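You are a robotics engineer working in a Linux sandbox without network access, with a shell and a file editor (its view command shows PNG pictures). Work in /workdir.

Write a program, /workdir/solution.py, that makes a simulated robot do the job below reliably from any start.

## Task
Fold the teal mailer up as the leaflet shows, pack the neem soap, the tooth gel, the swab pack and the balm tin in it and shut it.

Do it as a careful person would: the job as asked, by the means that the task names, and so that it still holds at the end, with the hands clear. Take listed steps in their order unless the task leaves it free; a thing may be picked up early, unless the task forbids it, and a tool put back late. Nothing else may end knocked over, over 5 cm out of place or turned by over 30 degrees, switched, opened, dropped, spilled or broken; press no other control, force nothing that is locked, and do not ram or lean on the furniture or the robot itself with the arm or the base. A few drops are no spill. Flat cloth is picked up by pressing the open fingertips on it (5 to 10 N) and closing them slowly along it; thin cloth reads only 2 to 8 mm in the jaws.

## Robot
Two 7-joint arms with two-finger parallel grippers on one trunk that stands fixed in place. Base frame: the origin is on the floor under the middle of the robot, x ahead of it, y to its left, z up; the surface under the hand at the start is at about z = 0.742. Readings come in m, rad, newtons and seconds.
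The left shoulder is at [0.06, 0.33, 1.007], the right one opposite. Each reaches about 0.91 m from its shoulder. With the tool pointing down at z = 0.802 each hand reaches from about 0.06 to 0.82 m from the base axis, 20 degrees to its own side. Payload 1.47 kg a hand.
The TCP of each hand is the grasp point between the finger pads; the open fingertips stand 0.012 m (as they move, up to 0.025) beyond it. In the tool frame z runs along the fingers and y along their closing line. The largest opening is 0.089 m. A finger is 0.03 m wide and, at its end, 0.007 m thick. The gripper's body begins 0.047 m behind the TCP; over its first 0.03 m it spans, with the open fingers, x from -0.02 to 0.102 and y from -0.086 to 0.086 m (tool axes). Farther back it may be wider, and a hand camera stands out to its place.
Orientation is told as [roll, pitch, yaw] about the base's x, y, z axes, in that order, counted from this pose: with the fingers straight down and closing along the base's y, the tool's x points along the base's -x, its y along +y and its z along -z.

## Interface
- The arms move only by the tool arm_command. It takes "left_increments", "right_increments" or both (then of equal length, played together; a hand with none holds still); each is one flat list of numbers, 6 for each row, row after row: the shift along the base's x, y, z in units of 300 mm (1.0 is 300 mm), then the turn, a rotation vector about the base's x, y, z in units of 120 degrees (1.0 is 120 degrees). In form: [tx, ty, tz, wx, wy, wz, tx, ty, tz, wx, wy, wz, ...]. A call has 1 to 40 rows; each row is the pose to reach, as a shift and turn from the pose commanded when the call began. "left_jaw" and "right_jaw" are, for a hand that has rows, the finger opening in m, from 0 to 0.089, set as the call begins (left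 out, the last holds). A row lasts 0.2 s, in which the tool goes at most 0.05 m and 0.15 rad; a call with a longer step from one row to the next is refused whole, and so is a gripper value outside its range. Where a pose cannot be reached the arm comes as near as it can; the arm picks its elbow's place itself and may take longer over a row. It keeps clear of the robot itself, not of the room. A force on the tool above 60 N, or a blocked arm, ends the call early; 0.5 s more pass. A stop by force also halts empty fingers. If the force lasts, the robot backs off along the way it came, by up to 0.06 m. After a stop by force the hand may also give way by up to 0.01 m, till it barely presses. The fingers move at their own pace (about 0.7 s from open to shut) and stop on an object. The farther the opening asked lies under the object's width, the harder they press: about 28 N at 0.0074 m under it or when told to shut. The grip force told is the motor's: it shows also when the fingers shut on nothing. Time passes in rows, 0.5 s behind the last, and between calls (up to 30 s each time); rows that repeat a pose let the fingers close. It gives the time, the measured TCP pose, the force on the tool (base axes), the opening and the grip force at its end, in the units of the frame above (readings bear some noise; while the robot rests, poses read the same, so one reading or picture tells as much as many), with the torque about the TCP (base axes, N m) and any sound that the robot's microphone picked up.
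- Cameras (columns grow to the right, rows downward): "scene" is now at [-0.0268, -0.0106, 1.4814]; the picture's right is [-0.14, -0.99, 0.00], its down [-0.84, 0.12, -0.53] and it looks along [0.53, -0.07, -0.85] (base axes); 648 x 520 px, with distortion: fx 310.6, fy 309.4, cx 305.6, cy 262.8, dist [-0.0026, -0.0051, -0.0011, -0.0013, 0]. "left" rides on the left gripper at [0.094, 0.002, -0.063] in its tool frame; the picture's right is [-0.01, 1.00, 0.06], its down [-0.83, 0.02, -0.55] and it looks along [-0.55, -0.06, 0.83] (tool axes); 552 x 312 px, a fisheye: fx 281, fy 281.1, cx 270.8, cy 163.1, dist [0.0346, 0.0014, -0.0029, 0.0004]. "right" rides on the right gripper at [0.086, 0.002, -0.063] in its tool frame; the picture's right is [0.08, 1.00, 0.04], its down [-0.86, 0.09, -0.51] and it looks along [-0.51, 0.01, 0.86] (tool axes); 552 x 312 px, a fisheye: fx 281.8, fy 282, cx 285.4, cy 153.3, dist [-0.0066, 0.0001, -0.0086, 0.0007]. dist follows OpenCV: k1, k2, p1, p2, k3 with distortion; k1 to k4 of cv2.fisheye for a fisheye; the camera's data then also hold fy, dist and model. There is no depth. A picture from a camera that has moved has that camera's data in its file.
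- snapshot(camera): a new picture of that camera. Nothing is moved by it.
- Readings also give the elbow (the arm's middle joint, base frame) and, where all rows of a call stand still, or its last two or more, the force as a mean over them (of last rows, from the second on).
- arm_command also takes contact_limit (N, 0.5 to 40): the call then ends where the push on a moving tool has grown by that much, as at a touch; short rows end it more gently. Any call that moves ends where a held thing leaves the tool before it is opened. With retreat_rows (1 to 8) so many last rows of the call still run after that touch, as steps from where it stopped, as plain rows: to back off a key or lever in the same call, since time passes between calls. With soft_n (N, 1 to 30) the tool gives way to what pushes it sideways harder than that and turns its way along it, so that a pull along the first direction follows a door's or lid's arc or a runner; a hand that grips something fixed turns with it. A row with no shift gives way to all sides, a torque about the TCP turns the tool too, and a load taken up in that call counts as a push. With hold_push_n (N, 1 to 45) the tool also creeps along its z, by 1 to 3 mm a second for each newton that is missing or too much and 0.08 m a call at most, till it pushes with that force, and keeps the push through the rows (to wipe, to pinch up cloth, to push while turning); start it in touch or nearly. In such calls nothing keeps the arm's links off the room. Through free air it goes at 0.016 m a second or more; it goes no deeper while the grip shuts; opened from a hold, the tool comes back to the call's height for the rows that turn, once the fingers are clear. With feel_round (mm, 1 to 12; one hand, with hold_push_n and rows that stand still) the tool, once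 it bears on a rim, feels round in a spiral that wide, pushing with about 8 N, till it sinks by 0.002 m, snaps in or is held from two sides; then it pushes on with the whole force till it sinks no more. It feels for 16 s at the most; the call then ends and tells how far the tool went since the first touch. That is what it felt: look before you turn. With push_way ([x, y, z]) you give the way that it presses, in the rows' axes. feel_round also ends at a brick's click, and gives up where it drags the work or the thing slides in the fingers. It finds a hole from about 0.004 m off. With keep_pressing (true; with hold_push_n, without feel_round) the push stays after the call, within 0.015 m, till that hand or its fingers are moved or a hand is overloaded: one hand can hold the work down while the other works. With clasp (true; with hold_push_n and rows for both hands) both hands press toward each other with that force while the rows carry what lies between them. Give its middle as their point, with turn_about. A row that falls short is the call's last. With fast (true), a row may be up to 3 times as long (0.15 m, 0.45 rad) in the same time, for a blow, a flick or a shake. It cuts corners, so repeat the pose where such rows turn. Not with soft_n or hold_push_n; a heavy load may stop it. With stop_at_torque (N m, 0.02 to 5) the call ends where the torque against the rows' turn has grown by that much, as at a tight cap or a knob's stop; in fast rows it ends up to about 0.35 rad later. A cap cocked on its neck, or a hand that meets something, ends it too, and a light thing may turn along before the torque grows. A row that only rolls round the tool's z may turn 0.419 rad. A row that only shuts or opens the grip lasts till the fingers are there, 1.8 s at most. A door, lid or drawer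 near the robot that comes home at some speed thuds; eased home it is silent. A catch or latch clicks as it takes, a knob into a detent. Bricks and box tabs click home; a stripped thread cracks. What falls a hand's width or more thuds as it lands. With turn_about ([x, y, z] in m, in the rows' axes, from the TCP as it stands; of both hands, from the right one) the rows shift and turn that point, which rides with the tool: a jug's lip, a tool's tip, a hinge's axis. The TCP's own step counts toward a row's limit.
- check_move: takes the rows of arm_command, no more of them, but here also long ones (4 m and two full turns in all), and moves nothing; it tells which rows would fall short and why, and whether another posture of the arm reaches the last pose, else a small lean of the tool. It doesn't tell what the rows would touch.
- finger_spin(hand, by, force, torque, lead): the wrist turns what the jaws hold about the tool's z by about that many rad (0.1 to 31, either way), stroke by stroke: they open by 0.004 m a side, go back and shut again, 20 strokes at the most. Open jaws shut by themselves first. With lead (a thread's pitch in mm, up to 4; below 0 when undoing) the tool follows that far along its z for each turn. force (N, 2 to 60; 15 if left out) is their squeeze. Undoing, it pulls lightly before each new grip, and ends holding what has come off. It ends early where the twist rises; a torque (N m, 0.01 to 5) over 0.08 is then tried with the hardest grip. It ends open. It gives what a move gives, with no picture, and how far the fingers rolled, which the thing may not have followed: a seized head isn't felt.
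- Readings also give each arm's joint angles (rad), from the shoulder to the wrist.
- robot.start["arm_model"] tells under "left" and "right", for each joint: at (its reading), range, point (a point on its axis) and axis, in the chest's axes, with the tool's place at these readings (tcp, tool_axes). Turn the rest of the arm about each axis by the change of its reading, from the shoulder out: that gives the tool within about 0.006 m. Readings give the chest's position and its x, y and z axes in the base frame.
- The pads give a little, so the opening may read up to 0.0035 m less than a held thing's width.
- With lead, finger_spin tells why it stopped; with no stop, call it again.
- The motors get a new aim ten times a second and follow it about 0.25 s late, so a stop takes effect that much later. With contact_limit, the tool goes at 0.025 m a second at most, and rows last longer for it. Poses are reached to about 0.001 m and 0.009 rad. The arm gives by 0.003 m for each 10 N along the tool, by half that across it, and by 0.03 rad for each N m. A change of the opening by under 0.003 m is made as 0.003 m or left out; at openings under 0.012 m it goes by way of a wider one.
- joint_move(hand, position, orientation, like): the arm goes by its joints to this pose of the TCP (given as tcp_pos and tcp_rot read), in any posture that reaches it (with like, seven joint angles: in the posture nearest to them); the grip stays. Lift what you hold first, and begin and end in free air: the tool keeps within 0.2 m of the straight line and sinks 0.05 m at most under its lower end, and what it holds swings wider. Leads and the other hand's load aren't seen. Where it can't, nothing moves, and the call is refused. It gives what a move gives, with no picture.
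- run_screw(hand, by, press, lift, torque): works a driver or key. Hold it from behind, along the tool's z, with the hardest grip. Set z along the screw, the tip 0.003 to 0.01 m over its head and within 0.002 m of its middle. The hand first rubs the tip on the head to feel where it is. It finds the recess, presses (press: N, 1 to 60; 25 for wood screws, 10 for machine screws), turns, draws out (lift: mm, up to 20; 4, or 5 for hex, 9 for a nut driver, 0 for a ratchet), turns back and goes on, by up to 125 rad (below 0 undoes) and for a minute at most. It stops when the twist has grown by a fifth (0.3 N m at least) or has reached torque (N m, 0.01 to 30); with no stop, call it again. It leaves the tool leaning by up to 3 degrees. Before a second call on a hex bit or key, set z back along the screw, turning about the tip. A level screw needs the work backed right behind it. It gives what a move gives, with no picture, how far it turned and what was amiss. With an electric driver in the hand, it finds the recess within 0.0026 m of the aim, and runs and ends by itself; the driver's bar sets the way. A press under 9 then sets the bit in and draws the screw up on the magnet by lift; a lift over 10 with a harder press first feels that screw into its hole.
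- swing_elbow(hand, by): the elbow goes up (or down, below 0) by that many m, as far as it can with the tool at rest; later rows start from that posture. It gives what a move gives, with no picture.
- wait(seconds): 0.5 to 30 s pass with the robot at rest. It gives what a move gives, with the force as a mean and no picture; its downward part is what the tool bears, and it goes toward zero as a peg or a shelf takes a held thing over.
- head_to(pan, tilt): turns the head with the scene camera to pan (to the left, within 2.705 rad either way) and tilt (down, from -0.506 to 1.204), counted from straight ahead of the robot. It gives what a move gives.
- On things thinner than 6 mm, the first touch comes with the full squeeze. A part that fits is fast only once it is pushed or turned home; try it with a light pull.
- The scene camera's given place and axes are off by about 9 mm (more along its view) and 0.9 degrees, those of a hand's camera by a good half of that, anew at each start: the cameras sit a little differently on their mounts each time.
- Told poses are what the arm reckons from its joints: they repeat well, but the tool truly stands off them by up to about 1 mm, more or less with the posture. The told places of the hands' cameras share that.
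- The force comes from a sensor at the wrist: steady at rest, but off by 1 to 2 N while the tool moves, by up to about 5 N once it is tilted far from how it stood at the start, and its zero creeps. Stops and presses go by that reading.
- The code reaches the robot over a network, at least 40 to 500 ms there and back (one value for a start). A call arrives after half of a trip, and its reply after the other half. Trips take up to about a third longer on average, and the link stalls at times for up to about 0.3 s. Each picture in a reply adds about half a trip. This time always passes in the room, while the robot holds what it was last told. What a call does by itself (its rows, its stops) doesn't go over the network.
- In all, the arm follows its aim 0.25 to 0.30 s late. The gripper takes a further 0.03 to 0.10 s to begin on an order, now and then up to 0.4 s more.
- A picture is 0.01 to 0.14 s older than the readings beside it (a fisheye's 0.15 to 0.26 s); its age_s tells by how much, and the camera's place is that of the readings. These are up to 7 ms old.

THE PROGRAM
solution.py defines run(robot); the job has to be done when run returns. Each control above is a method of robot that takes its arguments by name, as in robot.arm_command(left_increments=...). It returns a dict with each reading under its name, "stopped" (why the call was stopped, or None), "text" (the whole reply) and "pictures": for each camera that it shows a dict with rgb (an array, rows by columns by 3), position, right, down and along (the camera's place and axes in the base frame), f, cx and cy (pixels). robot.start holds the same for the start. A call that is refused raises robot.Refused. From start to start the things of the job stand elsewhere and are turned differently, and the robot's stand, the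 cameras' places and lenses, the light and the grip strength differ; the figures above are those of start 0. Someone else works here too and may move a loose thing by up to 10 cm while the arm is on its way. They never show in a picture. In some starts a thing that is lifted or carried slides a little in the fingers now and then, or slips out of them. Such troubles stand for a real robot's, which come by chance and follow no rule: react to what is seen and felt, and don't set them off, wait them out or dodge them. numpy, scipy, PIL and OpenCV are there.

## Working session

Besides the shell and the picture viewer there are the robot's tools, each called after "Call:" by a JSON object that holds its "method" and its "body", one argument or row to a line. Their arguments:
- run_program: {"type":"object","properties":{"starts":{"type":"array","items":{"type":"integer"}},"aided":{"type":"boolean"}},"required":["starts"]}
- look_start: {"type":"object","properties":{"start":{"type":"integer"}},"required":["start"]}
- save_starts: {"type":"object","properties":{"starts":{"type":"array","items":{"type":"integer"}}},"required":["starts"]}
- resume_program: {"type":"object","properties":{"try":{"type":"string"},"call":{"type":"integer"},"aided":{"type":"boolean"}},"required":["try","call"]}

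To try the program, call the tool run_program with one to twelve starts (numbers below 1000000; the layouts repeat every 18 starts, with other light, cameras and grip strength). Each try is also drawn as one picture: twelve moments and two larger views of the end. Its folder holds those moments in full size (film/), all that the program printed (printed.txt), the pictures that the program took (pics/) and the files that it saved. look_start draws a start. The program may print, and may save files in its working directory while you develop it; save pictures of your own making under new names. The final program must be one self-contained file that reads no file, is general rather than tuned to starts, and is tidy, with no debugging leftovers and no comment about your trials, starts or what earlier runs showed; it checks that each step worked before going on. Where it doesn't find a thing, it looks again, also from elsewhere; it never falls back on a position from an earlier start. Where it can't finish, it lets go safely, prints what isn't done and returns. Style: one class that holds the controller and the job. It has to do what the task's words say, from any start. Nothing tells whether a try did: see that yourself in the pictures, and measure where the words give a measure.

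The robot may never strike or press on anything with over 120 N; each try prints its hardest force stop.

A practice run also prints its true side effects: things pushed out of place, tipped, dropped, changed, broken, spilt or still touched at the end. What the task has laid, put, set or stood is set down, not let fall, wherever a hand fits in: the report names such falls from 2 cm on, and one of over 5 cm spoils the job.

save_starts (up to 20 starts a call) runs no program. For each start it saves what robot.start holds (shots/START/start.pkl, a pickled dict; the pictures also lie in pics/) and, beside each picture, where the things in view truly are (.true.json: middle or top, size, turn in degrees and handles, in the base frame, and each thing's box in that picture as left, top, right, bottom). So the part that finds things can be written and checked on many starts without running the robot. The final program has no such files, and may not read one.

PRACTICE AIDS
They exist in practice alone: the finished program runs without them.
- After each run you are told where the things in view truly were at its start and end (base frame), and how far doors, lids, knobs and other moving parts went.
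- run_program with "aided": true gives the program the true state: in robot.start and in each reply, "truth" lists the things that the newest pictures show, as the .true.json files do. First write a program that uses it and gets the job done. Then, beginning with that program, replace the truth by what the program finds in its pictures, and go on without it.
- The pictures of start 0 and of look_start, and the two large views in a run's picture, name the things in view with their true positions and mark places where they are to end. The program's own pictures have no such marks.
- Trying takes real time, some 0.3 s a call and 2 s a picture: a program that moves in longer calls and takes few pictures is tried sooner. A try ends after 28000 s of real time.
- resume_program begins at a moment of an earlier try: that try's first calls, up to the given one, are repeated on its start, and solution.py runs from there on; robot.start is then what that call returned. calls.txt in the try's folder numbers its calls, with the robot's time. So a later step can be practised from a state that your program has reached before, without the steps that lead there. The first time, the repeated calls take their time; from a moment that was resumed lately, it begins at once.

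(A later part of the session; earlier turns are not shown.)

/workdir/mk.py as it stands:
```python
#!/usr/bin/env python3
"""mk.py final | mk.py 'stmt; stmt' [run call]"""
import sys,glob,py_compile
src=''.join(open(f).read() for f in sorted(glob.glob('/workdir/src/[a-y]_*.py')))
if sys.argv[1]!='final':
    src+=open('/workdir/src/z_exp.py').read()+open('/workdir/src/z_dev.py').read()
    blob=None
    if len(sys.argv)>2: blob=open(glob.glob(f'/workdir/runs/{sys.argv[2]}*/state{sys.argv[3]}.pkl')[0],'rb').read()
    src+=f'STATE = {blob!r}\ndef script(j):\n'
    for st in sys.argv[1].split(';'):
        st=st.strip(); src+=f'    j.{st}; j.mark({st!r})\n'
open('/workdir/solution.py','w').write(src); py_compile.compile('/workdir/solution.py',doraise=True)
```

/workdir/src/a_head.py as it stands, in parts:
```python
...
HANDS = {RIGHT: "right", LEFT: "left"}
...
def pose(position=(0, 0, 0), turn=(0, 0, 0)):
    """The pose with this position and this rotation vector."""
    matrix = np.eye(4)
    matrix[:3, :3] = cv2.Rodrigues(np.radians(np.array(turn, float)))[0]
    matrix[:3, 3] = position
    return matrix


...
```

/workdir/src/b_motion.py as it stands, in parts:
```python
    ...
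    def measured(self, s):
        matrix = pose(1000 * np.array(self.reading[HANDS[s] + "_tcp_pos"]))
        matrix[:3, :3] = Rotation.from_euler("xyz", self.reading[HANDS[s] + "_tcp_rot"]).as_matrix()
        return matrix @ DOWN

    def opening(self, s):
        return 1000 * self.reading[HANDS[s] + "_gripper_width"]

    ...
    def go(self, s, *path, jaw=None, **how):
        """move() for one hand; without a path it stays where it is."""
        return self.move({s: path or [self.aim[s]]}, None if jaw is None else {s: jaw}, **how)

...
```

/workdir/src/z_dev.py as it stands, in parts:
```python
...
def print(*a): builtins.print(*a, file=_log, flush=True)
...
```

Call:
{"method": "run_program", "body": {
  "starts": [1,2,3,4,6,7,8,9],
  "aided": true
}}

```text
start 1: the program ran to its end; ended at 1066 s after 600 calls; force stops 0; side effects: none; picture: runs/061_start1/film.png
truly, at the start (base frame, m): teal mailer middle [0.515, -0.083, 0.744], turned -96.0 degrees; neem soap middle [0.551, 0.312, 0.753], turned 13.0 degrees; teal mailer inside top [0.519, -0.083, 0.746], turned -96.0 degrees; tooth gel middle [0.624, -0.301, 0.754], turned -57.0 degrees; swab pack middle [0.529, -0.41, 0.752], turned -88.0 degrees; balm tin middle [0.682, 0.104, 0.752], turned -160.0 degrees; teal mailer right inner wall middle [0.495, -0.26, 0.744], turned to 0.0 degrees (shut 90.0, open 0.0); teal mailer right wall top middle [0.498, -0.233, 0.744], turned to 0.0 degrees (shut 90.0, open 0.0); teal mailer right front ear middle [0.427, -0.191, 0.744], turned to -0.0 degrees (shut 90.0, open 0.0); teal mailer right outer wall middle [0.501, -0.205, 0.744], turned to 0.0 degrees (shut 90.0, open 0.0); teal mailer right back ear middle [0.577, -0.208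, 0.744], turned to 0.0 degrees (shut 90.0, open 0.0); teal mailer left front ear middle [0.452, 0.042, 0.744], turned to -0.0 degrees (shut 90.0, open 0.0); teal mailer front wall middle [0.438, -0.074, 0.744], turned to 0.0 degrees (shut 90.0, open 0.0); teal mailer left wall top middle [0.531, 0.067, 0.744], turned to 0.0 degrees (shut 90.0, open 0.0); teal mailer left outer wall middle [0.528, 0.039, 0.744], turned to 0.0 degrees (shut 90.0, open 0.0); teal mailer left inner wall middle [0.534, 0.094, 0.744], turned to 0.0 degrees (shut 90.0, open 0.0)
truly, at the end (base frame, m): teal mailer middle [0.47, -0.003, 0.744], turned -91.0 degrees; neem soap middle [0.495, 0.034, 0.756], turned -89.0 degrees; teal mailer inside top [0.474, -0.003, 0.746], turned -91.0 degrees; tooth gel middle [0.449, 0.032, 0.757], turned -90.0 degrees; swab pack middle [0.502, -0.049, 0.755], turned 89.0 degrees; balm tin middle [0.456, -0.052, 0.755], turned 81.0 degrees; teal mailer right lid wing middle [0.488, -0.093, 0.837], turned to 80.5 degrees (shut 90.0, open 0.0); teal mailer left lid wing middle [0.489, 0.084, 0.837], turned to 88.9 degrees (shut 90.0, open 0.0); teal mailer right wall top middle [0.469, -0.098, 0.793], turned to 94.9 degrees (shut 90.0, open 0.0); teal mailer left wall top middle [0.471, 0.092, 0.794], turned to 87.9 degrees (shut 90.0, open 0.0); teal mailer right outer wall middle [0.469, -0.101, 0.769], turned to 89.5 degrees (shut 90.0, open 0.0); teal mailer left outer wall middle [0.471, 0.096, 0.769], turned to 89.4 degrees (shut 90.0, open 0.0); teal mailer right inner wall middle [0.469, -0.095, 0.769], turned to 85.2 degrees (shut 90.0, open 0.0); teal mailer left inner wall middle [0.471, 0.089, 0.77], turned to 91.2 degrees (shut 90.0, open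 0.0); teal mailer tuck flap middle [0.468, -0.003, 0.887], turned to 79.7 degrees (shut 90.0, open 0.0)
truly, parts that move: teal mailer right inner wall turns from 90 (shut) to 0 (open) degrees: 0 at the start, 0 to 109 on the way, 85.2 at the end; teal mailer right wall top turns from 90 (shut) to 0 (open) degrees: 0 at the start, 0 to 98.7 on the way, 94.9 at the end; teal mailer right front ear turns from 90 (shut) to 0 (open) degrees: -0 at the start, -23.1 to 152.7 on the way, 89.4 at the end; teal mailer right outer wall turns from 90 (shut) to 0 (open) degrees: 0 at the start, 0 to 90.6 on the way, 89.5 at the end; teal mailer right back ear turns from 90 (shut) to 0 (open) degrees: 0 at the start, -70 to 156.8 on the way, 89.4 at the end; teal mailer left front ear turns from 90 (shut) to 0 (open) degrees: -0 at the start, -23.1 to 151.2 on the way, 89.4 at the end; teal mailer front wall turns from 90 (shut) to 0 (open) degrees: 0 at the start, 0 to 144.4 on the way, 90.1 at the end; teal mailer left wall top turns from 90 (shut) to 0 (open) degrees: 0 at the start, -0.2 to 98.7 on the way, 87.9 at the end

start 2: the program ran to its end; ended at 1474 s after 726 calls; force stops 0; side effects: none; picture: runs/061_start2/film.png
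truly, at the start (base frame, m): teal mailer middle [0.529, 0.01, 0.75], turned -106.0 degrees; neem soap middle [0.625, 0.394, 0.759], turned 14.0 degrees; teal mailer inside top [0.532, 0.008, 0.752], turned -106.0 degrees; tooth gel middle [0.676, -0.256, 0.759], turned 121.0 degrees; swab pack middle [0.662, 0.295, 0.758], turned 154.0 degrees; balm tin middle [0.746, -0.18, 0.758], turned -5.0 degrees; teal mailer left front ear middle [0.489, 0.144, 0.75], turned to -0.0 degrees (shut 90.0, open 0.0); teal mailer left wall top middle [0.571, 0.154, 0.75], turned to 0.0 degrees (shut 90.0, open 0.0); teal mailer left outer wall middle [0.563, 0.128, 0.75], turned to -0.0 degrees (shut 90.0, open 0.0); teal mailer left inner wall middle [0.579, 0.18, 0.75], turned to 0.0 degrees (shut 90.0, open 0.0); teal mailer front wall middle [0.455, 0.031, 0.75], turned to -0.0 degrees (shut 90.0, open 0.0); teal mailer left back ear middle [0.634, 0.101, 0.75], turned to 0.0 degrees (shut 90.0, open 0.0); teal mailer back wall middle [0.603, -0.012, 0.75], turned to -0.0 degrees (shut 90.0, open 0.0); teal mailer right front ear middle [0.423, -0.082, 0.75], turned to -0.0 degrees (shut 90.0, open 0.0); teal mailer right outer wall middle [0.494, -0.109, 0.75], turned to -0.0 degrees (shut 90.0, open 0.0); teal mailer left lid wing middle [0.705, 0.067, 0.75], turned to 0.0 degrees (shut 90.0, open 0.0)
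truly, at the end (base frame, m): teal mailer middle [0.439, -0.005, 0.75], turned -90.0 degrees; teal mailer inside top [0.443, -0.005, 0.752], turned -90.0 degrees; teal mailer right wall top middle [0.44, -0.1, 0.799], turned to 91.4 degrees (shut 90.0, open 0.0); teal mailer left wall top middle [0.438, 0.09, 0.799], turned to 91.2 degrees (shut 90.0, open 0.0); teal mailer right outer wall middle [0.44, -0.104, 0.775], turned to 89.4 degrees (shut 90.0, open 0.0); teal mailer right inner wall middle [0.44, -0.097, 0.775], turned to 87.7 degrees (shut 90.0, open 0.0); teal mailer right lid wing middle [0.439, -0.092, 0.781], turned to 90.0 degrees (shut 90.0, open 0.0); teal mailer left outer wall middle [0.438, 0.093, 0.775], turned to 89.4 degrees (shut 90.0, open 0.0); teal mailer left inner wall middle [0.438, 0.086, 0.775], turned to 87.9 degrees (shut 90.0, open 0.0); teal mailer left lid wing middle [0.438, 0.081, 0.781], turned to 91.3 degrees (shut 90.0, open 0.0)
truly, parts that move: teal mailer left front ear turns from 90 (shut) to 0 (open) degrees: -0 at the start, -22.4 to 151.6 on the way, 89.4 at the end; teal mailer left wall top turns from 90 (shut) to 0 (open) degrees: 0 at the start, -0.2 to 98.3 on the way, 91.2 at the end; teal mailer left outer wall turns from 90 (shut) to 0 (open) degrees: -0 at the start, -0 to 90.6 on the way, 89.4 at the end; teal mailer left inner wall turns from 90 (shut) to 0 (open) degrees: 0 at the start, 0 to 108.5 on the way, 87.9 at the end; teal mailer front wall turns from 90 (shut) to 0 (open) degrees: -0 at the start, -0 to 144.2 on the way, 89.4 at the end; teal mailer left back ear turns from 90 (shut) to 0 (open) degrees: 0 at the start, -68.1 to 157.5 on the way, 89.4 at the end; teal mailer back wall turns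 from 90 (shut) to 0 (open) degrees: -0 at the start, -0 to 160 on the way, 91.1 at the end; teal mailer right front ear turns from 90 (shut) to 0 (open) degrees: -0 at the start, -22.4 to 152 on the way, 89.4 at the end

start 3: the program ran to its end; ended at 1204 s after 578 calls; force stops 0; side effects: pc paste broken; picture: runs/061_start3/film.png
truly, at the start (base frame, m): teal mailer middle [0.452, 0.055, 0.734], turned -78.0 degrees; neem soap middle [0.404, -0.347, 0.742], turned 142.0 degrees; teal mailer inside top [0.456, 0.056, 0.736], turned -78.0 degrees; tooth gel middle [0.389, -0.229, 0.743], turned 40.0 degrees; swab pack middle [0.589, 0.31, 0.742], turned -95.0 degrees; balm tin middle [0.431, 0.344, 0.742], turned 116.0 degrees; teal mailer left inner wall middle [0.414, 0.229, 0.734], turned to 0.0 degrees (shut 90.0, open 0.0); teal mailer left wall top middle [0.419, 0.202, 0.734], turned to 0.0 degrees (shut 90.0, open 0.0); teal mailer left back ear middle [0.501, 0.186, 0.734], turned to 0.0 degrees (shut 90.0, open 0.0); teal mailer left outer wall middle [0.425, 0.175, 0.734], turned to 0.0 degrees (shut 90.0, open 0.0); teal mailer left lid wing middle [0.579, 0.19, 0.734], turned to 0.0 degrees (shut 90.0, open 0.0); teal mailer left front ear middle [0.353, 0.154, 0.734], turned to -0.0 degrees (shut 90.0, open 0.0); teal mailer right inner wall middle [0.49, -0.119, 0.734], turned to 0.0 degrees (shut 90.0, open 0.0); teal mailer right wall top middle [0.484, -0.092, 0.734], turned to 0.0 degrees (shut 90.0, open 0.0); teal mailer right front ear middle [0.403, -0.076, 0.734], turned to -0.0 degrees (shut 90.0, open 0.0); teal mailer right outer wall middle [0.478, -0.065, 0.734], turned to -0.0 degrees (shut 90.0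, open 0.0)
truly, at the end (base frame, m): teal mailer inside top [0.467, -0.001, 0.736], turned -89.0 degrees; teal mailer right wall top middle [0.464, -0.097, 0.783], turned to 91.9 degrees (shut 90.0, open 0.0); teal mailer left wall top middle [0.462, 0.094, 0.783], turned to 92.2 degrees (shut 90.0, open 0.0); teal mailer right outer wall middle [0.464, -0.1, 0.759], turned to 89.4 degrees (shut 90.0, open 0.0); teal mailer left outer wall middle [0.462, 0.097, 0.759], turned to 89.4 degrees (shut 90.0, open 0.0); teal mailer right inner wall middle [0.464, -0.093, 0.759], turned to 87.3 degrees (shut 90.0, open 0.0); teal mailer right lid wing middle [0.464, -0.089, 0.764], turned to 89.4 degrees (shut 90.0, open 0.0); teal mailer left inner wall middle [0.462, 0.09, 0.759], turned to 86.9 degrees (shut 90.0, open 0.0); teal mailer left lid wing middle [0.463, 0.086, 0.764], turned to 88.7 degrees (shut 90.0, open 0.0)
truly, parts that move: teal mailer left inner wall turns from 90 (shut) to 0 (open) degrees: 0 at the start, 0 to 109.4 on the way, 86.9 at the end; teal mailer left wall top turns from 90 (shut) to 0 (open) degrees: 0 at the start, -0.2 to 98.3 on the way, 92.2 at the end; teal mailer left back ear turns from 90 (shut) to 0 (open) degrees: 0 at the start, -69.3 to 159.1 on the way, 89.4 at the end; teal mailer left outer wall turns from 90 (shut) to 0 (open) degrees: 0 at the start, 0 to 90.6 on the way, 89.4 at the end; teal mailer left lid wing turns from 90 (shut) to 0 (open) degrees: 0 at the start, 0 to 151 on the way, 88.7 at the end; teal mailer left front ear turns from 90 (shut) to 0 (open) degrees: -0 at the start, -27.9 to 151.4 on the way, 89.4 at the end; teal mailer right inner wall turns from 90 (shut) to 0 (open) degrees: 0 at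 the start, 0 to 109.3 on the way, 87.3 at the end; teal mailer right wall top turns from 90 (shut) to 0 (open) degrees: 0 at the start, 0 to 98.1 on the way, 91.9 at the end

start 4: the program ran to its end; ended at 473 s after 224 calls; force stops 0; side effects: none; picture: runs/061_start4/film.png
truly, at the start (base frame, m): teal mailer middle [0.47, 0.182, 0.736], turned -113.0 degrees; neem soap middle [0.35, 0.383, 0.744], turned 89.0 degrees; teal mailer inside top [0.474, 0.181, 0.738], turned -113.0 degrees; tooth gel middle [0.529, 0.421, 0.745], turned -54.0 degrees; swab pack middle [0.599, -0.207, 0.744], turned -73.0 degrees; balm tin middle [0.551, -0.117, 0.744], turned -9.0 degrees; teal mailer right back ear middle [0.494, 0.045, 0.736], turned to 0.0 degrees (shut 90.0, open 0.0); teal mailer right lid wing middle [0.571, 0.026, 0.736], turned to 0.0 degrees (shut 90.0, open 0.0); teal mailer left inner wall middle [0.54, 0.346, 0.736], turned to 0.0 degrees (shut 90.0, open 0.0); teal mailer right inner wall middle [0.401, 0.018, 0.736], turned to 0.0 degrees (shut 90.0, open 0.0); teal mailer left wall top middle [0.529, 0.321, 0.736], turned to 0.0 degrees (shut 90.0, open 0.0); teal mailer right wall top middle [0.411, 0.043, 0.736], turned to 0.0 degrees (shut 90.0, open 0.0); teal mailer right outer wall middle [0.422, 0.069, 0.736], turned to 0.0 degrees (shut 90.0, open 0.0); teal mailer left outer wall middle [0.518, 0.296, 0.736], turned to 0.0 degrees (shut 90.0, open 0.0); teal mailer left front ear middle [0.446, 0.32, 0.736], turned to -0.0 degrees (shut 90.0, open 0.0); teal mailer lid middle [0.61, 0.123, 0.736], turned to -0.0 degrees (shut 90.0, open 0.0)
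truly, at the end (base frame, m): teal mailer middle [0.435, 0.003, 0.736], turned -101.0 degrees; neem soap middle [0.406, 0.436, 0.744], turned 89.0 degrees; teal mailer inside top [0.439, 0.002, 0.738], turned -101.0 degrees; tooth gel middle [0.545, 0.46, 0.745], turned -55.0 degrees; swab pack middle [0.532, -0.324, 0.744], turned -73.0 degrees; balm tin middle [0.631, -0.396, 0.744], turned -9.0 degrees; teal mailer right inner wall middle [0.4, -0.172, 0.736], turned to -0.0 degrees (shut 90.0, open 0.0); teal mailer right lid wing middle [0.475, -0.111, 0.837], turned to 0.5 degrees (shut 90.0, open 0.0); teal mailer left front ear middle [0.395, 0.131, 0.757], turned to -5.1 degrees (shut 90.0, open 0.0); teal mailer left inner wall middle [0.469, 0.178, 0.737], turned to 0.1 degrees (shut 90.0, open 0.0); teal mailer right wall top middle [0.405, -0.145, 0.736], turned to -0.0 degrees (shut 90.0, open 0.0); teal mailer left wall top middle [0.464, 0.151, 0.736], turned to -0.1 degrees (shut 90.0, open 0.0); teal mailer right front ear middle [0.35, -0.1, 0.757], turned to -5.0 degrees (shut 90.0, open 0.0); teal mailer left lid wing middle [0.515, 0.094, 0.837], turned to -0.1 degrees (shut 90.0, open 0.0); teal mailer right outer wall middle [0.411, -0.117, 0.736], turned to 0.1 degrees (shut 90.0, open 0.0); teal mailer right back ear middle [0.479, -0.121, 0.758], turned to -35.7 degrees (shut 90.0, open 0.0)
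truly, parts that move: teal mailer right back ear turns from 90 (shut) to 0 (open) degrees: 0 at the start, -71.9 to 0.2 on the way, -35.7 at the end; teal mailer right lid wing turns from 90 (shut) to 0 (open) degrees: 0 at the start, 0 to 2 on the way, 0.5 at the end; teal mailer left inner wall turns from 90 (shut) to 0 (open) degrees: 0 at the start, 0 to 4 on the way, 0.1 at the end; teal mailer right inner wall turns from 90 (shut) to 0 (open) degrees: 0 at the start, 0 to 0 on the way, -0 at the end; teal mailer left wall top turns from 90 (shut) to 0 (open) degrees: 0 at the start, -0.2 to 4.7 on the way, -0.1 at the end; teal mailer right wall top turns from 90 (shut) to 0 (open) degrees: 0 at the start, 0 to 0 on the way, -0 at the end; teal mailer right outer wall turns from 90 (shut) to 0 (open) degrees: 0 at the start, 0 to 1 on the way, 0.1 at the end; teal mailer left outer wall turns from 90 (shut) to 0 (open) degrees: 0 at the start, 0 to 7.1 on the way, 0.1 at the end

start 6: the program ran to its end; ended at 1574 s after 721 calls; force stops 0; side effects: none; picture: runs/061_start6/film.png
truly, at the start (base frame, m): teal mailer middle [0.462, 0.136, 0.746], turned 169.0 degrees; neem soap middle [0.602, 0.314, 0.754], turned -34.0 degrees; teal mailer inside top [0.461, 0.132, 0.747], turned 169.0 degrees; tooth gel middle [0.405, 0.323, 0.755], turned 139.0 degrees; swab pack middle [0.516, -0.207, 0.754], turned 153.0 degrees; balm tin middle [0.351, -0.258, 0.753], turned -73.0 degrees; teal mailer tuck flap middle [0.421, -0.085, 0.746], turned to -0.0 degrees (shut 90.0, open 0.0); teal mailer right front ear middle [0.36, 0.231, 0.746], turned to -0.0 degrees (shut 90.0, open 0.0); teal mailer lid middle [0.434, -0.014,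 0.746], turned to -0.0 degrees (shut 90.0, open 0.0); teal mailer front wall middle [0.476, 0.211, 0.746], turned to 0.0 degrees (shut 90.0, open 0.0); teal mailer left lid wing middle [0.536, -0.035, 0.746], turned to 0.0 degrees (shut 90.0, open 0.0); teal mailer right outer wall middle [0.341, 0.158, 0.746], turned to -0.0 degrees (shut 90.0, open 0.0); teal mailer right wall top middle [0.313, 0.163, 0.746], turned to -0.0 degrees (shut 90.0, open 0.0); teal mailer right inner wall middle [0.287, 0.168, 0.746], turned to -0.0 degrees (shut 90.0, open 0.0); teal mailer back wall middle [0.448, 0.06, 0.746], turned to -0.0 degrees (shut 90.0, open 0.0); teal mailer right lid wing middle [0.331, 0.004, 0.746], turned to 0.0 degrees (shut 90.0, open 0.0)
truly, at the end (base frame, m): teal mailer inside top [0.438, -0.004, 0.747], turned -87.0 degrees; teal mailer right wall top middle [0.439, -0.099, 0.795], turned to 90.6 degrees (shut 90.0, open 0.0); teal mailer left wall top middle [0.43, 0.091, 0.795], turned to 92.0 degrees (shut 90.0, open 0.0); teal mailer right outer wall middle [0.439, -0.102, 0.771], turned to 89.4 degrees (shut 90.0, open 0.0); teal mailer left outer wall middle [0.429, 0.095, 0.771], turned to 89.4 degrees (shut 90.0, open 0.0); teal mailer right inner wall middle [0.438, -0.095, 0.771], turned to 88.6 degrees (shut 90.0, open 0.0); teal mailer right lid wing middle [0.438, -0.091, 0.775], turned to 88.7 degrees (shut 90.0, open 0.0); teal mailer left inner wall middle [0.43, 0.088, 0.771], turned to 87.2 degrees (shut 90.0, open 0.0); teal mailer left lid wing middle [0.43, 0.084, 0.775], turned to 88.6 degrees (shut 90.0, open 0.0)
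truly, parts that move: teal mailer tuck flap turns from 90 (shut) to 0 (open) degrees: -0 at the start, -0.1 to 137.5 on the way, 88.4 at the end; teal mailer right front ear turns from 90 (shut) to 0 (open) degrees: -0 at the start, -25.5 to 152.4 on the way, 89.4 at the end; teal mailer lid turns from 90 (shut) to 0 (open) degrees: -0 at the start, -4.7 to 91.5 on the way, 91.1 at the end; teal mailer front wall turns from 90 (shut) to 0 (open) degrees: 0 at the start, 0 to 145.3 on the way, 89.4 at the end; teal mailer left lid wing turns from 90 (shut) to 0 (open) degrees: 0 at the start, 0 to 150.8 on the way, 88.6 at the end; teal mailer right outer wall turns from 90 (shut) to 0 (open) degrees: -0 at the start, -0 to 90.6 on the way, 89.4 at the end; teal mailer right wall top turns from 90 (shut) to 0 (open) degrees: -0 at the start, -0 to 98.6 on the way, 90.6 at the end; teal mailer right inner wall turns from 90 (shut) to 0 (open) degrees: -0 at the start, -0 to 109.9 on the way, 88.6 at the end

start 7: the program ran to its end; ended at 633 s after 338 calls; force stops 0; side effects: none; picture: runs/061_start7/film.png
truly, at the start (base frame, m): teal mailer middle [0.523, 0.037, 0.749], turned -119.0 degrees; neem soap middle [0.715, 0.269, 0.757], turned 110.0 degrees; teal mailer inside top [0.527, 0.035, 0.75], turned -119.0 degrees; tooth gel middle [0.549, 0.265, 0.757], turned 90.0 degrees; swab pack middle [0.467, -0.315, 0.757], turned 147.0 degrees; balm tin middle [0.661, -0.312, 0.757], turned 76.0 degrees; teal mailer right inner wall middle [0.438, -0.119, 0.749], turned to 0.0 degrees (shut 90.0, open 0.0); teal mailer right wall top middle [0.451, -0.095, 0.749], turned to 0.0 degrees (shut 90.0, open 0.0); teal mailer right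 outer wall middle [0.464, -0.071, 0.749], turned to 0.0 degrees (shut 90.0, open 0.0); teal mailer right back ear middle [0.533, -0.102, 0.749], turned to 0.0 degrees (shut 90.0, open 0.0); teal mailer right front ear middle [0.4, -0.03, 0.749], turned to -0.0 degrees (shut 90.0, open 0.0); teal mailer right lid wing middle [0.608, -0.128, 0.749], turned to 0.0 degrees (shut 90.0, open 0.0); teal mailer back wall middle [0.591, 0.0, 0.749], turned to -0.0 degrees (shut 90.0, open 0.0); teal mailer front wall middle [0.456, 0.074, 0.749], turned to -0.0 degrees (shut 90.0, open 0.0); teal mailer lid middle [0.657, -0.036, 0.749], turned to -0.0 degrees (shut 90.0, open 0.0); teal mailer left front ear middle [0.513, 0.177, 0.749], turned to -0.0 degrees (shut 90.0, open 0.0)
truly, at the end (base frame, m): teal mailer middle [0.488, -0.004, 0.749], turned -91.0 degrees; neem soap middle [0.706, 0.321, 0.757], turned 110.0 degrees; teal mailer inside top [0.492, -0.004, 0.75], turned -91.0 degrees; tooth gel middle [0.547, 0.33, 0.757], turned 90.0 degrees; swab pack middle [0.52, -0.045, 0.76], turned -91.0 degrees; balm tin middle [0.589, -0.314, 0.757], turned 76.0 degrees; teal mailer right lid wing middle [0.539, -0.109, 0.85], turned to 0.4 degrees (shut 90.0, open 0.0); teal mailer left lid wing middle [0.541, 0.1, 0.85], turned to 0.4 degrees (shut 90.0, open 0.0); teal mailer right wall top middle [0.487, -0.099, 0.798], turned to 91.9 degrees (shut 90.0, open 0.0); teal mailer right front ear middle [0.457, -0.099, 0.772], turned to 89.4 degrees (shut 90.0, open 0.0); teal mailer left wall top middle [0.489, 0.091, 0.798], turned to 93.4 degrees (shut 90.0, open 0.0); teal mailer right outer wall middle [0.487, -0.102, 0.774], turned to 89.4 degrees (shut 90.0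, open 0.0); teal mailer right inner wall middle [0.487, -0.095, 0.774], turned to 87.2 degrees (shut 90.0, open 0.0); teal mailer left outer wall middle [0.489, 0.095, 0.774], turned to 89.4 degrees (shut 90.0, open 0.0); teal mailer left inner wall middle [0.489, 0.088, 0.774], turned to 85.7 degrees (shut 90.0, open 0.0)
truly, parts that move: teal mailer right inner wall turns from 90 (shut) to 0 (open) degrees: 0 at the start, 0 to 108.9 on the way, 87.2 at the end; teal mailer right wall top turns from 90 (shut) to 0 (open) degrees: 0 at the start, 0 to 98.3 on the way, 91.9 at the end; teal mailer right outer wall turns from 90 (shut) to 0 (open) degrees: 0 at the start, 0 to 90.6 on the way, 89.4 at the end; teal mailer right back ear turns from 90 (shut) to 0 (open) degrees: 0 at the start, -62.6 to 157 on the way, 89.4 at the end; teal mailer right front ear turns from 90 (shut) to 0 (open) degrees: -0 at the start, -27.5 to 154.2 on the way, 89.4 at the end; teal mailer right lid wing turns from 90 (shut) to 0 (open) degrees: 0 at the start, 0 to 2 on the way, 0.4 at the end; teal mailer back wall turns from 90 (shut) to 0 (open) degrees: -0 at the start, -0 to 157.3 on the way, 90.5 at the end; teal mailer front wall turns from 90 (shut) to 0 (open) degrees: -0 at the start, -0.1 to 146 on the way, 90.2 at the end

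start 8: the program ran to its end; ended at 1131 s after 556 calls; force stops 0; side effects: none; picture: runs/061_start8/film.png
truly, at the start (base frame, m): teal mailer middle [0.424, -0.01, 0.748], turned -100.0 degrees; neem soap middle [0.438, 0.278, 0.756], turned 152.0 degrees; teal mailer inside top [0.428, -0.011, 0.749], turned -100.0 degrees; tooth gel middle [0.451, -0.266, 0.756], turned -178.0 degrees; swab pack middle [0.518, 0.429, 0.755], turned 98.0 degrees; balm tin middle [0.615, -0.248, 0.755], turned -75.0 degrees; teal mailer right inner wall middle [0.393, -0.186, 0.748], turned to 0.0 degrees (shut 90.0, open 0.0); teal mailer right wall top middle [0.398, -0.159, 0.748], turned to 0.0 degrees (shut 90.0, open 0.0); teal mailer right outer wall middle [0.403, -0.131, 0.748], turned to 0.0 degrees (shut 90.0, open 0.0); teal mailer right back ear middle [0.478, -0.139, 0.748], turned to 0.0 degrees (shut 90.0, open 0.0); teal mailer right front ear middle [0.329, -0.113, 0.748], turned to -0.0 degrees (shut 90.0, open 0.0); teal mailer right lid wing middle [0.557, -0.139, 0.748], turned to 0.0 degrees (shut 90.0, open 0.0); teal mailer left inner wall middle [0.454, 0.166, 0.748], turned to 0.0 degrees (shut 90.0, open 0.0); teal mailer left wall top middle [0.449, 0.139, 0.748], turned to 0.0 degrees (shut 90.0, open 0.0); teal mailer left outer wall middle [0.445, 0.111, 0.748], turned to 0.0 degrees (shut 90.0, open 0.0); teal mailer left front ear middle [0.369, 0.119, 0.748], turned to -0.0 degrees (shut 90.0, open 0.0)
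truly, at the end (base frame, m): teal mailer right wall top middle [0.463, -0.099, 0.797], turned to 92.4 degrees (shut 90.0, open 0.0); teal mailer left wall top middle [0.464, 0.092, 0.797], turned to 93.5 degrees (shut 90.0, open 0.0); teal mailer right front ear middle [0.433, -0.099, 0.771], turned to 89.4 degrees (shut 90.0, open 0.0); teal mailer right outer wall middle [0.463, -0.102, 0.772], turned to 89.4 degrees (shut 90.0, open 0.0); teal mailer right inner wall middle [0.463, -0.095, 0.772], turned to 86.7 degrees (shut 90.0, open 0.0); teal mailer left outer wall middle [0.464, 0.095, 0.772], turned to 89.4 degrees (shut 90.0, open 0.0); teal mailer right lid wing middle [0.463, -0.091, 0.777], turned to 89.2 degrees (shut 90.0, open 0.0); teal mailer left inner wall middle [0.464, 0.088, 0.772], turned to 85.7 degrees (shut 90.0, open 0.0); teal mailer left lid wing middle [0.464, 0.083, 0.777], turned to 91.4 degrees (shut 90.0, open 0.0)
truly, parts that move: teal mailer right inner wall turns from 90 (shut) to 0 (open) degrees: 0 at the start, 0 to 108.4 on the way, 86.7 at the end; teal mailer right wall top turns from 90 (shut) to 0 (open) degrees: 0 at the start, 0 to 98.4 on the way, 92.4 at the end; teal mailer right outer wall turns from 90 (shut) to 0 (open) degrees: 0 at the start, 0 to 90.6 on the way, 89.4 at the end; teal mailer right back ear turns from 90 (shut) to 0 (open) degrees: 0 at the start, -62 to 160.4 on the way, 89.4 at the end; teal mailer right front ear turns from 90 (shut) to 0 (open) degrees: -0 at the start, -27.9 to 152.3 on the way, 89.4 at the end; teal mailer right lid wing turns from 90 (shut) to 0 (open) degrees: 0 at the start, -17.1 to 152 on the way, 89.2 at the end; teal mailer left inner wall turns from 90 (shut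) to 0 (open) degrees: 0 at the start, 0 to 107.8 on the way, 85.7 at the end; teal mailer left wall top turns from 90 (shut) to 0 (open) degrees: 0 at the start, -0.2 to 98.3 on the way, 93.5 at the end

start 9: the program ran to its end; ended at 1102 s after 558 calls; force stops 0; side effects: none; picture: runs/061_start9/film.png
truly, at the start (base frame, m): teal mailer middle [0.522, -0.137, 0.746], turned -70.0 degrees; neem soap middle [0.527, 0.197, 0.755], turned -113.0 degrees; teal mailer inside top [0.526, -0.136, 0.747], turned -70.0 degrees; tooth gel middle [0.425, -0.309, 0.754], turned 147.0 degrees; swab pack middle [0.48, 0.288, 0.754], turned 142.0 degrees; balm tin middle [0.476, -0.411, 0.753], turned 56.0 degrees; teal mailer left inner wall middle [0.462, 0.03, 0.746], turned to 0.0 degrees (shut 90.0, open 0.0); teal mailer left wall top middle [0.471, 0.005, 0.746], turned to 0.0 degrees (shut 90.0, open 0.0); teal mailer left outer wall middle [0.48, -0.021, 0.746], turned to -0.0 degrees (shut 90.0, open 0.0); teal mailer left back ear middle [0.553, -0.001, 0.746], turned to 0.0 degrees (shut 90.0, open 0.0); teal mailer left front ear middle [0.411, -0.052, 0.746], turned to -0.0 degrees (shut 90.0, open 0.0); teal mailer left lid wing middle [0.631, 0.013, 0.746], turned to 0.0 degrees (shut 90.0, open 0.0); teal mailer right front ear middle [0.491, -0.273, 0.746], turned to -0.0 degrees (shut 90.0, open 0.0); teal mailer front wall middle [0.45, -0.163, 0.746], turned to -0.0 degrees (shut 90.0, open 0.0); teal mailer back wall middle [0.595, -0.111, 0.746], turned to -0.0 degrees (shut 90.0, open 0.0); teal mailer lid middle [0.666, -0.085, 0.746], turned to -0.0 degrees (shut 90.0, open 0.0)
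truly, at the end (base frame, m): teal mailer middle [0.471, 0.063, 0.746], turned -91.0 degrees; neem soap middle [0.501, 0.103, 0.758], turned 89.0 degrees; teal mailer inside top [0.475, 0.063, 0.747], turned -91.0 degrees; tooth gel middle [0.449, 0.092, 0.757], turned -90.0 degrees; swab pack middle [0.503, 0.016, 0.757], turned 89.0 degrees; balm tin middle [0.458, 0.011, 0.756], turned 174.0 degrees; teal mailer left lid wing middle [0.525, 0.167, 0.847], turned to 0.6 degrees (shut 90.0, open 0.0); teal mailer left wall top middle [0.473, 0.159, 0.795], turned to 92.3 degrees (shut 90.0, open 0.0); teal mailer left outer wall middle [0.473, 0.162, 0.771], turned to 89.4 degrees (shut 90.0, open 0.0); teal mailer left inner wall middle [0.473, 0.155, 0.771], turned to 86.8 degrees (shut 90.0, open 0.0); teal mailer tuck flap middle [0.502, 0.063, 0.9], turned to 81.4 degrees (shut 90.0, open 0.0); teal mailer lid middle [0.523, 0.063, 0.846], turned to 0.3 degrees (shut 90.0, open 0.0); teal mailer front wall middle [0.419, 0.064, 0.77], turned to 90.1 degrees (shut 90.0, open 0.0); teal mailer right lid wing middle [0.505, -0.024, 0.847], turned to 91.0 degrees (shut 90.0, open 0.0); teal mailer right wall top middle [0.47, -0.032, 0.795], turned to 91.5 degrees (shut 90.0, open 0.0); teal mailer right front ear middle [0.44, -0.031, 0.769], turned to 89.4 degrees (shut 90.0, open 0.0)
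truly, parts that move: teal mailer left inner wall turns from 90 (shut) to 0 (open) degrees: 0 at the start, 0 to 108.5 on the way, 86.8 at the end; teal mailer left wall top turns from 90 (shut) to 0 (open) degrees: 0 at the start, -0.2 to 98.4 on the way, 92.3 at the end; teal mailer left outer wall turns from 90 (shut) to 0 (open) degrees: -0 at the start, -0.1 to 90.6 on the way, 89.4 at the end; teal mailer left back ear turns from 90 (shut) to 0 (open) degrees: 0 at the start, -46 to 157.8 on the way, 89.4 at the end; teal mailer left front ear turns from 90 (shut) to 0 (open) degrees: -0 at the start, -20.5 to 152.5 on the way, 89.4 at the end; teal mailer left lid wing turns from 90 (shut) to 0 (open) degrees: 0 at the start, 0 to 0.7 on the way, 0.6 at the end; teal mailer right front ear turns from 90 (shut) to 0 (open) degrees: -0 at the start, -20.5 to 153.6 on the way, 89.4 at the end; teal mailer front wall turns from 90 (shut) to 0 (open) degrees: -0 at the start, -0 to 143.5 on the way, 90.1 at the end
```

```bash
cd /workdir; cat > ls_ <<'E'
#!/bin/bash
# ls_ N : summary of the newest N runs
for d in $(ls -d runs/* | sort | tail -${1:-1}); do echo "== $d $(tail -1 $d/log.txt)"; grep -E "LETGO|FAILED|Error|Stopped|while letting|The mailer|crack|thud" $d/log.txt | sed -E "s/, '(go|move|call|reach|swing):[0-9]+'//g; s/'//g" | cut -c1-150 | uniq -c; done
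E
./ls_ 8
```

```text
== runs/061_start1 ## end call 600 t=1066
      5 LETGO a wing caught on its wall [shut_lid:1312]
      1 Stopped: a wing caught on its wall.  Not done: shutting the lid, taking the hands away.
== runs/061_start2 ## end call 726 t=1474
      1 LETGO stopped in row 4 (right hand): the held thing left the tool; the commanded pose is now the measured one [fold_front:892, slide_to_brink:844, mak
      1 LETGO stopped in row 6 (left hand): the held thing left the tool; the commanded pose is now the measured one [fold_front:892, slide_to_brink:844, make
      1 LETGO the jaws did not take the swab pack [pack:1188, stow:1123, pick:712, squeeze:733]
      4 LETGO the lid does not stay shut [shut_lid:1321]
      1 The mailer is folded, packed and shut.
== runs/061_start3 ## end call 578 t=1204
      1 49 squeeze:721 arm_c R[265.0,-123.5,8.0]F[0,0,0]w22g5  heard: crack
      1 LETGO the lid does not stay shut [shut_lid:1321]
      1 The mailer is folded, packed and shut.
== runs/061_start4 ## end call 224 t=472
      1 LETGO the front wall is not in the jaws [fold_ears:1001, take_front:921]
      4 LETGO the mailer does not look as it should [fold_ears:1001, take_front:916, locate:1470, locate:639]
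      1 Stopped: the mailer does not look as it should.  Not done: folding the right ears, folding the left ears, locking the left wall, locking the right wal
== runs/061_start6 ## end call 721 t=1574
      1 LETGO stopped in row 9 (left hand): the held thing left the tool; the commanded pose is now the measured one [pack:1188, stow:1131]
      1 LETGO the mailer has moved [fold_wing:1231, take_front:922, confirm_place:647]
      4 LETGO the lid does not stay shut [shut_lid:1321]
      1 The mailer is folded, packed and shut.
== runs/061_start7 ## end call 338 t=628
      5 LETGO a move was refused: it found no way there; nothing moved [pack:1188, stow:1123, pick:707, look_at:687]
      1 Stopped: a move was refused: it found no way there; nothing moved.  Not done: packing the neem soap, packing the balm tin, packing the tooth gel, fold
== runs/061_start8 ## end call 556 t=1131
      1 The mailer is folded, packed and shut.
== runs/061_start9 ## end call 558 t=1102
      1 LETGO the right wall did not lock [fold_side:1092]
      5 LETGO the mailer has moved [fold_wing:1231, take_front:922, confirm_place:647]
      1 Stopped: the mailer has moved.  Not done: folding the left wing, shutting the lid, taking the hands away.
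```

```bash
cd /workdir
./la 061_start3 | sed -n '/^39 /,/^52 /p' | cut -c1-130; echo; grep -h -E "squeeze|good" runs/061*/log.txt | grep -B1 -A0 squeeze | sed -E 's/.*squeeze.*(w[0-9]+g[0-9]+).*/\1/; s/  good [0-9]+ (....).*size err \[ *([-0-9.]+) +([-0-9.]+).*/#\1 \2 \3/' | grep -v "^--" | tr '\n' ' ' | tr '#' '\n' | grep -E "swab|toot"
```

```text
39 look_at R[265,-123,94]w88g0 
40 look_at R[265,-123,94]w88g0 
  good 41 tooth gel err [-0.3 -1.3  0. ] -0.6 t0 size err [ 0.4 -0.   0. ] share 0.97
42 pick R[265,-124,34]w40g0 
43 pick R[265,-123,9]w40g0 
44 squeeze R[265,-123,8]w32g0 
45 squeeze R[265,-123,8]w29g0 
46 squeeze R[265,-123,7]w26g0 
47 squeeze R[265,-123,8]w24g0  stopped in row 3 (right hand): the held thing left the tool;
48 squeeze L[-361,-35,247]F[0,1,0]w89g0 R[265,-123,8]w24g1 
49 squeeze R[265,-123,8]w22g5  heard: crack
50 pick R[265,-123,38]F[0,0,-1]w22g5 
51 park R[393,-10,37]F[0,0,-1]w22g5 
52 park R[392,-11,9]F[0,-1,4]w22g5 

toot 3.3 0.9 w33g0 w29g0 w26g0 w25g4 
swab -1. -0.4 w78g0 w75g0 w71g0 w71g0 w69g2 w72g0 w69g4 
toot 4.1 1.2 w33g0 w30g0 w27g0 w25g4 
toot 7.4 1.7 w36g0 w33g0 w30g0 w28g3 w31g0 w28g7 
toot 7.8 1.8 w36g0 w33g0 w30g0 w28g2 w28g1 w28g14 
swab 0.9 0. w40g0 w37g0 w34g0 w33g7 
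swab 0.7 -0. w40g0 w37g0 w35g0 w33g7 
swab 0.8 -0. w79g0 w76g0 w72g0 w69g0 w66g0 w63g0 LETGO the jaws did not take the swab pack ['pack:1188', 'stow:1123', 'pick:712', 'squeeze:733'] 
swab -0.6 -0.7 w77g0 w73g0 w71g0 w70g9 
toot 7.1 1.6 w36g0 w32g0 w30g0 w28g3 w31g0 w28g10 
toot 0.4 -0. w32g0 w29g0 w26g0 w24g0 w24g1 w22g5 
swab 0.7 0.2 w46g0 w43g0 w40g0 w37g5 
swab -0.5 -0.4 w86g0 w83g0 w80g3 w83g0 w78g4 
toot -11.9 -3.6 w29g0 w25g0 w22g0 w22g7 
swab 1.6 0.2 w44g0 w41g0 w38g0 w36g6 
toot 0.1 0.1 w36g0 w32g0 w29g0 w29g7 
swab 1. 0. w41g0 w38g0 w35g0 w34g5 
toot 6.5 2. w35g0 w32g0 w29g0 w26g2 w29g0 w26g7 
swab 0.1 -0.4 w79g0 w76g0 w73g0 w73g6 
toot 6.4 2. w35g0 w31g0 w28g0 w26g3 w29g0 w26g8 
toot 7.1 2.2 w34g0 w31g0 w28g0 w26g2 w29g0 w26g6 
toot 2.9 0.1 w32g0 w29g0 w26g0 w25g4 
swab -0.6 -0.8 w83g0 w80g0 w77g0 w75g4 
toot 0.7 -0.1 w33g0 w30g0 w27g0 w27g7 
swab 0.5 -0.3 w86g0 w82g0 w79g0 w78g6 
toot 2.1 0.3 w34g0 w31g0 w28g0 w27g7 
swab 1.5 0.9 w40g0 w37g0 w34g0 w33g5 
toot -1. -0.3 w33g0 w30g0 w27g1 w27g9 
swab 1.7 1. w78g0 w75g0 w72g0 w70g3 w73g0 w70g7 
toot -0.4 -0.1 w34g0 w31g0 w27g1 w30g0 w27g5 
```

```bash
cd /workdir && cat > src/z_exp.py <<'E'
class Exp:
    def crush(self, s, seq, hold=2):
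        for w in seq:
            self.go(s, jaw=w, hold=hold)
            print(f'>> cmd {w} open {self.opening(s):.2f} force {self.reading[HANDS[s] + "_grip_force"]:.2f} t {self.reading["clock"]:.1f}', 'crack' in self.reading['text'])
E
./mk.py 'crush(1,(32.5,29.4,26.3,23.2,23.2,30,25.5,30,25,30,24.5,30,24,30,23.5,30,23,30,22.5,30,22,22,30,21.5,30,21,30,20.5,30,20,30,19,30,18,30,24))' 061_start3 33; grep -E "^4[4-9] " runs/061_start3/log.txt; sed -n 44,50p runs/061_start3/calls.txt
```

```text
44 squeeze:721 arm_c R[265.1,-123.6,8.2]F[0,0,0]w32g0 
45 squeeze:721 arm_c R[265.1,-123.6,8.0]F[0,0,0]w29g0 
46 squeeze:721 arm_c R[265.1,-123.6,7.9]F[0,0,0]w26g0 
47 squeeze:721 arm_c R[265.1,-123.6,8.0]F[0,0,0]w24g0  stopped in row 3 (right hand): the held thing left the tool;
48 squeeze:721 arm_c L[-361.2,-35.5,247.8]F[0,1,0]w89g0 R[265.1,-123.5,8.0]F[0,0,0]w24g1 
49 squeeze:721 arm_c R[265.0,-123.5,8.0]F[0,0,0]w22g5  heard: crack
44 74.9 s arm_command
45 76.4 s arm_command
46 77.8 s arm_command
47 79.8 s arm_command
48 80.8 s arm_command
49 83.0 s arm_command
50 84.6 s arm_command
```

```bash
cd /workdir && cat >> src/z_exp.py <<'E'
    def resync(self, n):
        self.n = n; self.aim = {s: pose(-self.sag[s] * Z) @ self.measured(s) for s in HANDS}
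E
./mk.py 'resync(43); crush(1,(32.5,29.4,26.3,30,25.5,30,25,30,24.5,30,24,30,23.5,23.5,30,23,30,22.5,30,22,22,30,21.5,30,21,30,20,30,19,30,18,30,24))' 061_start3 33
```

```text
(no output)
```

Call:
{"method": "resume_program", "body": {
  "try": "061_start3",
  "call": 43,
  "aided": true
}}

```text
start 3: the program ran to its end; ended at 128 s after 34 calls; force stops 0; side effects: pc paste broken; the hand isn't clear of pc paste; picture: runs/062_start3/film.png
truly, at the start (base frame, m): teal mailer middle [0.452, 0.055, 0.734], turned -78.0 degrees; neem soap middle [0.404, -0.347, 0.742], turned 142.0 degrees; teal mailer inside top [0.456, 0.056, 0.736], turned -78.0 degrees; tooth gel middle [0.389, -0.229, 0.743], turned 40.0 degrees; swab pack middle [0.589, 0.31, 0.742], turned -95.0 degrees; balm tin middle [0.431, 0.344, 0.742], turned 116.0 degrees; teal mailer left inner wall middle [0.414, 0.229, 0.734], turned to 0.0 degrees (shut 90.0, open 0.0); teal mailer left wall top middle [0.419, 0.202, 0.734], turned to 0.0 degrees (shut 90.0, open 0.0); teal mailer left back ear middle [0.501, 0.186, 0.734], turned to 0.0 degrees (shut 90.0, open 0.0); teal mailer left outer wall middle [0.425, 0.175, 0.734], turned to 0.0 degrees (shut 90.0, open 0.0); teal mailer left lid wing middle [0.579, 0.19, 0.734], turned to 0.0 degrees (shut 90.0, open 0.0); teal mailer left front ear middle [0.353, 0.154, 0.734], turned to -0.0 degrees (shut 90.0, open 0.0); teal mailer right inner wall middle [0.49, -0.119, 0.734], turned to 0.0 degrees (shut 90.0, open 0.0); teal mailer right wall top middle [0.484, -0.092, 0.734], turned to 0.0 degrees (shut 90.0, open 0.0); teal mailer right front ear middle [0.403, -0.076, 0.734], turned to -0.0 degrees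 (shut 90.0, open 0.0); teal mailer right outer wall middle [0.478, -0.065, 0.734], turned to -0.0 degrees (shut 90.0, open 0.0)
truly, at the end (base frame, m): teal mailer middle [0.452, 0.055, 0.735], turned -78.0 degrees; neem soap middle [0.404, -0.347, 0.742], turned 142.0 degrees; teal mailer inside top [0.456, 0.056, 0.736], turned -78.0 degrees; tooth gel middle [0.389, -0.23, 0.743], turned 40.0 degrees; swab pack middle [0.589, 0.31, 0.742], turned -95.0 degrees; balm tin middle [0.431, 0.344, 0.742], turned 116.0 degrees; teal mailer right inner wall middle [0.49, -0.119, 0.735], turned to -0.0 degrees (shut 90.0, open 0.0); teal mailer right front ear middle [0.403, -0.076, 0.735], turned to 0.0 degrees (shut 90.0, open 0.0); teal mailer right wall top middle [0.485, -0.092, 0.735], turned to -0.0 degrees (shut 90.0, open 0.0); teal mailer right outer wall middle [0.479, -0.065, 0.735], turned to 0.0 degrees (shut 90.0, open 0.0); teal mailer right back ear middle [0.551, -0.043, 0.735], turned to 0.0 degrees (shut 90.0, open 0.0); teal mailer front wall middle [0.377, 0.039, 0.735], turned to 0.0 degrees (shut 90.0, open 0.0); teal mailer left inner wall middle [0.414, 0.229, 0.735], turned to -0.0 degrees (shut 90.0, open 0.0); teal mailer right lid wing middle [0.625, -0.014, 0.735], turned to 0.0 degrees (shut 90.0, open 0.0); teal mailer back wall middle [0.527, 0.072, 0.734], turned to 0.0 degrees (shut 90.0, open 0.0); teal mailer left wall top middle [0.42, 0.203, 0.735], turned to -0.0 degrees (shut 90.0, open 0.0)
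truly, parts that move: teal mailer left inner wall turns from 90 (shut) to 0 (open) degrees: 0 at the start, 0 to 0 on the way, -0 at the end; teal mailer left wall top turns from 90 (shut) to 0 (open) degrees: 0 at the start, 0 to 0 on the way, -0 at the end; teal mailer left back ear turns from 90 (shut) to 0 (open) degrees: 0 at the start, 0 to 0 on the way, 0 at the end; teal mailer left outer wall turns from 90 (shut) to 0 (open) degrees: 0 at the start, 0 to 0 on the way, 0 at the end; teal mailer left lid wing turns from 90 (shut) to 0 (open) degrees: 0 at the start, 0 to 0 on the way, 0 at the end; teal mailer left front ear turns from 90 (shut) to 0 (open) degrees: -0 at the start, -0 to -0 on the way, 0 at the end; teal mailer right inner wall turns from 90 (shut) to 0 (open) degrees: 0 at the start, 0 to 0 on the way, -0 at the end; teal mailer right wall top turns from 90 (shut) to 0 (open) degrees: 0 at the start, 0 to 0 on the way, -0 at the end
```

```bash
cd /workdir && ./la | grep -E ">>|stopped" | grep -v "cmd 30"
```

```text
>> cmd 32.5 open 32.00 force 0.00 t 74.9 False
>> cmd 29.4 open 29.20 force 0.10 t 76.4 False
>> cmd 26.3 open 25.90 force 0.10 t 77.8 False
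>> cmd 25.5 open 25.90 force 1.70 t 80.9 False
>> cmd 25 open 25.60 force 2.50 t 84.1 False
52 crush R[264,-123,7]w24g0  heard: crack stopped in row 3 (right hand): the held thing left the tool;
>> cmd 24.5 open 23.90 force 0.10 t 88.6 False
>> cmd 24 open 23.90 force 0.00 t 91.8 False
>> cmd 23.5 open 22.90 force 0.10 t 95.0 False
>> cmd 23.5 open 22.90 force 0.00 t 96.5 False
>> cmd 23 open 22.90 force 0.00 t 99.8 False
>> cmd 22.5 open 22.00 force 0.10 t 103.1 False
>> cmd 22 open 22.00 force 0.50 t 106.3 False
>> cmd 22 open 22.00 force 0.10 t 107.8 False
>> cmd 21.5 open 22.00 force 1.90 t 111.2 False
>> cmd 21 open 21.60 force 2.80 t 114.5 False
>> cmd 20 open 21.60 force 4.90 t 117.7 False
>> cmd 19 open 20.90 force 8.10 t 121.0 False
>> cmd 18 open 20.90 force 7.90 t 124.7 False
>> cmd 24 open 24.50 force 0.10 t 128.0 False
```

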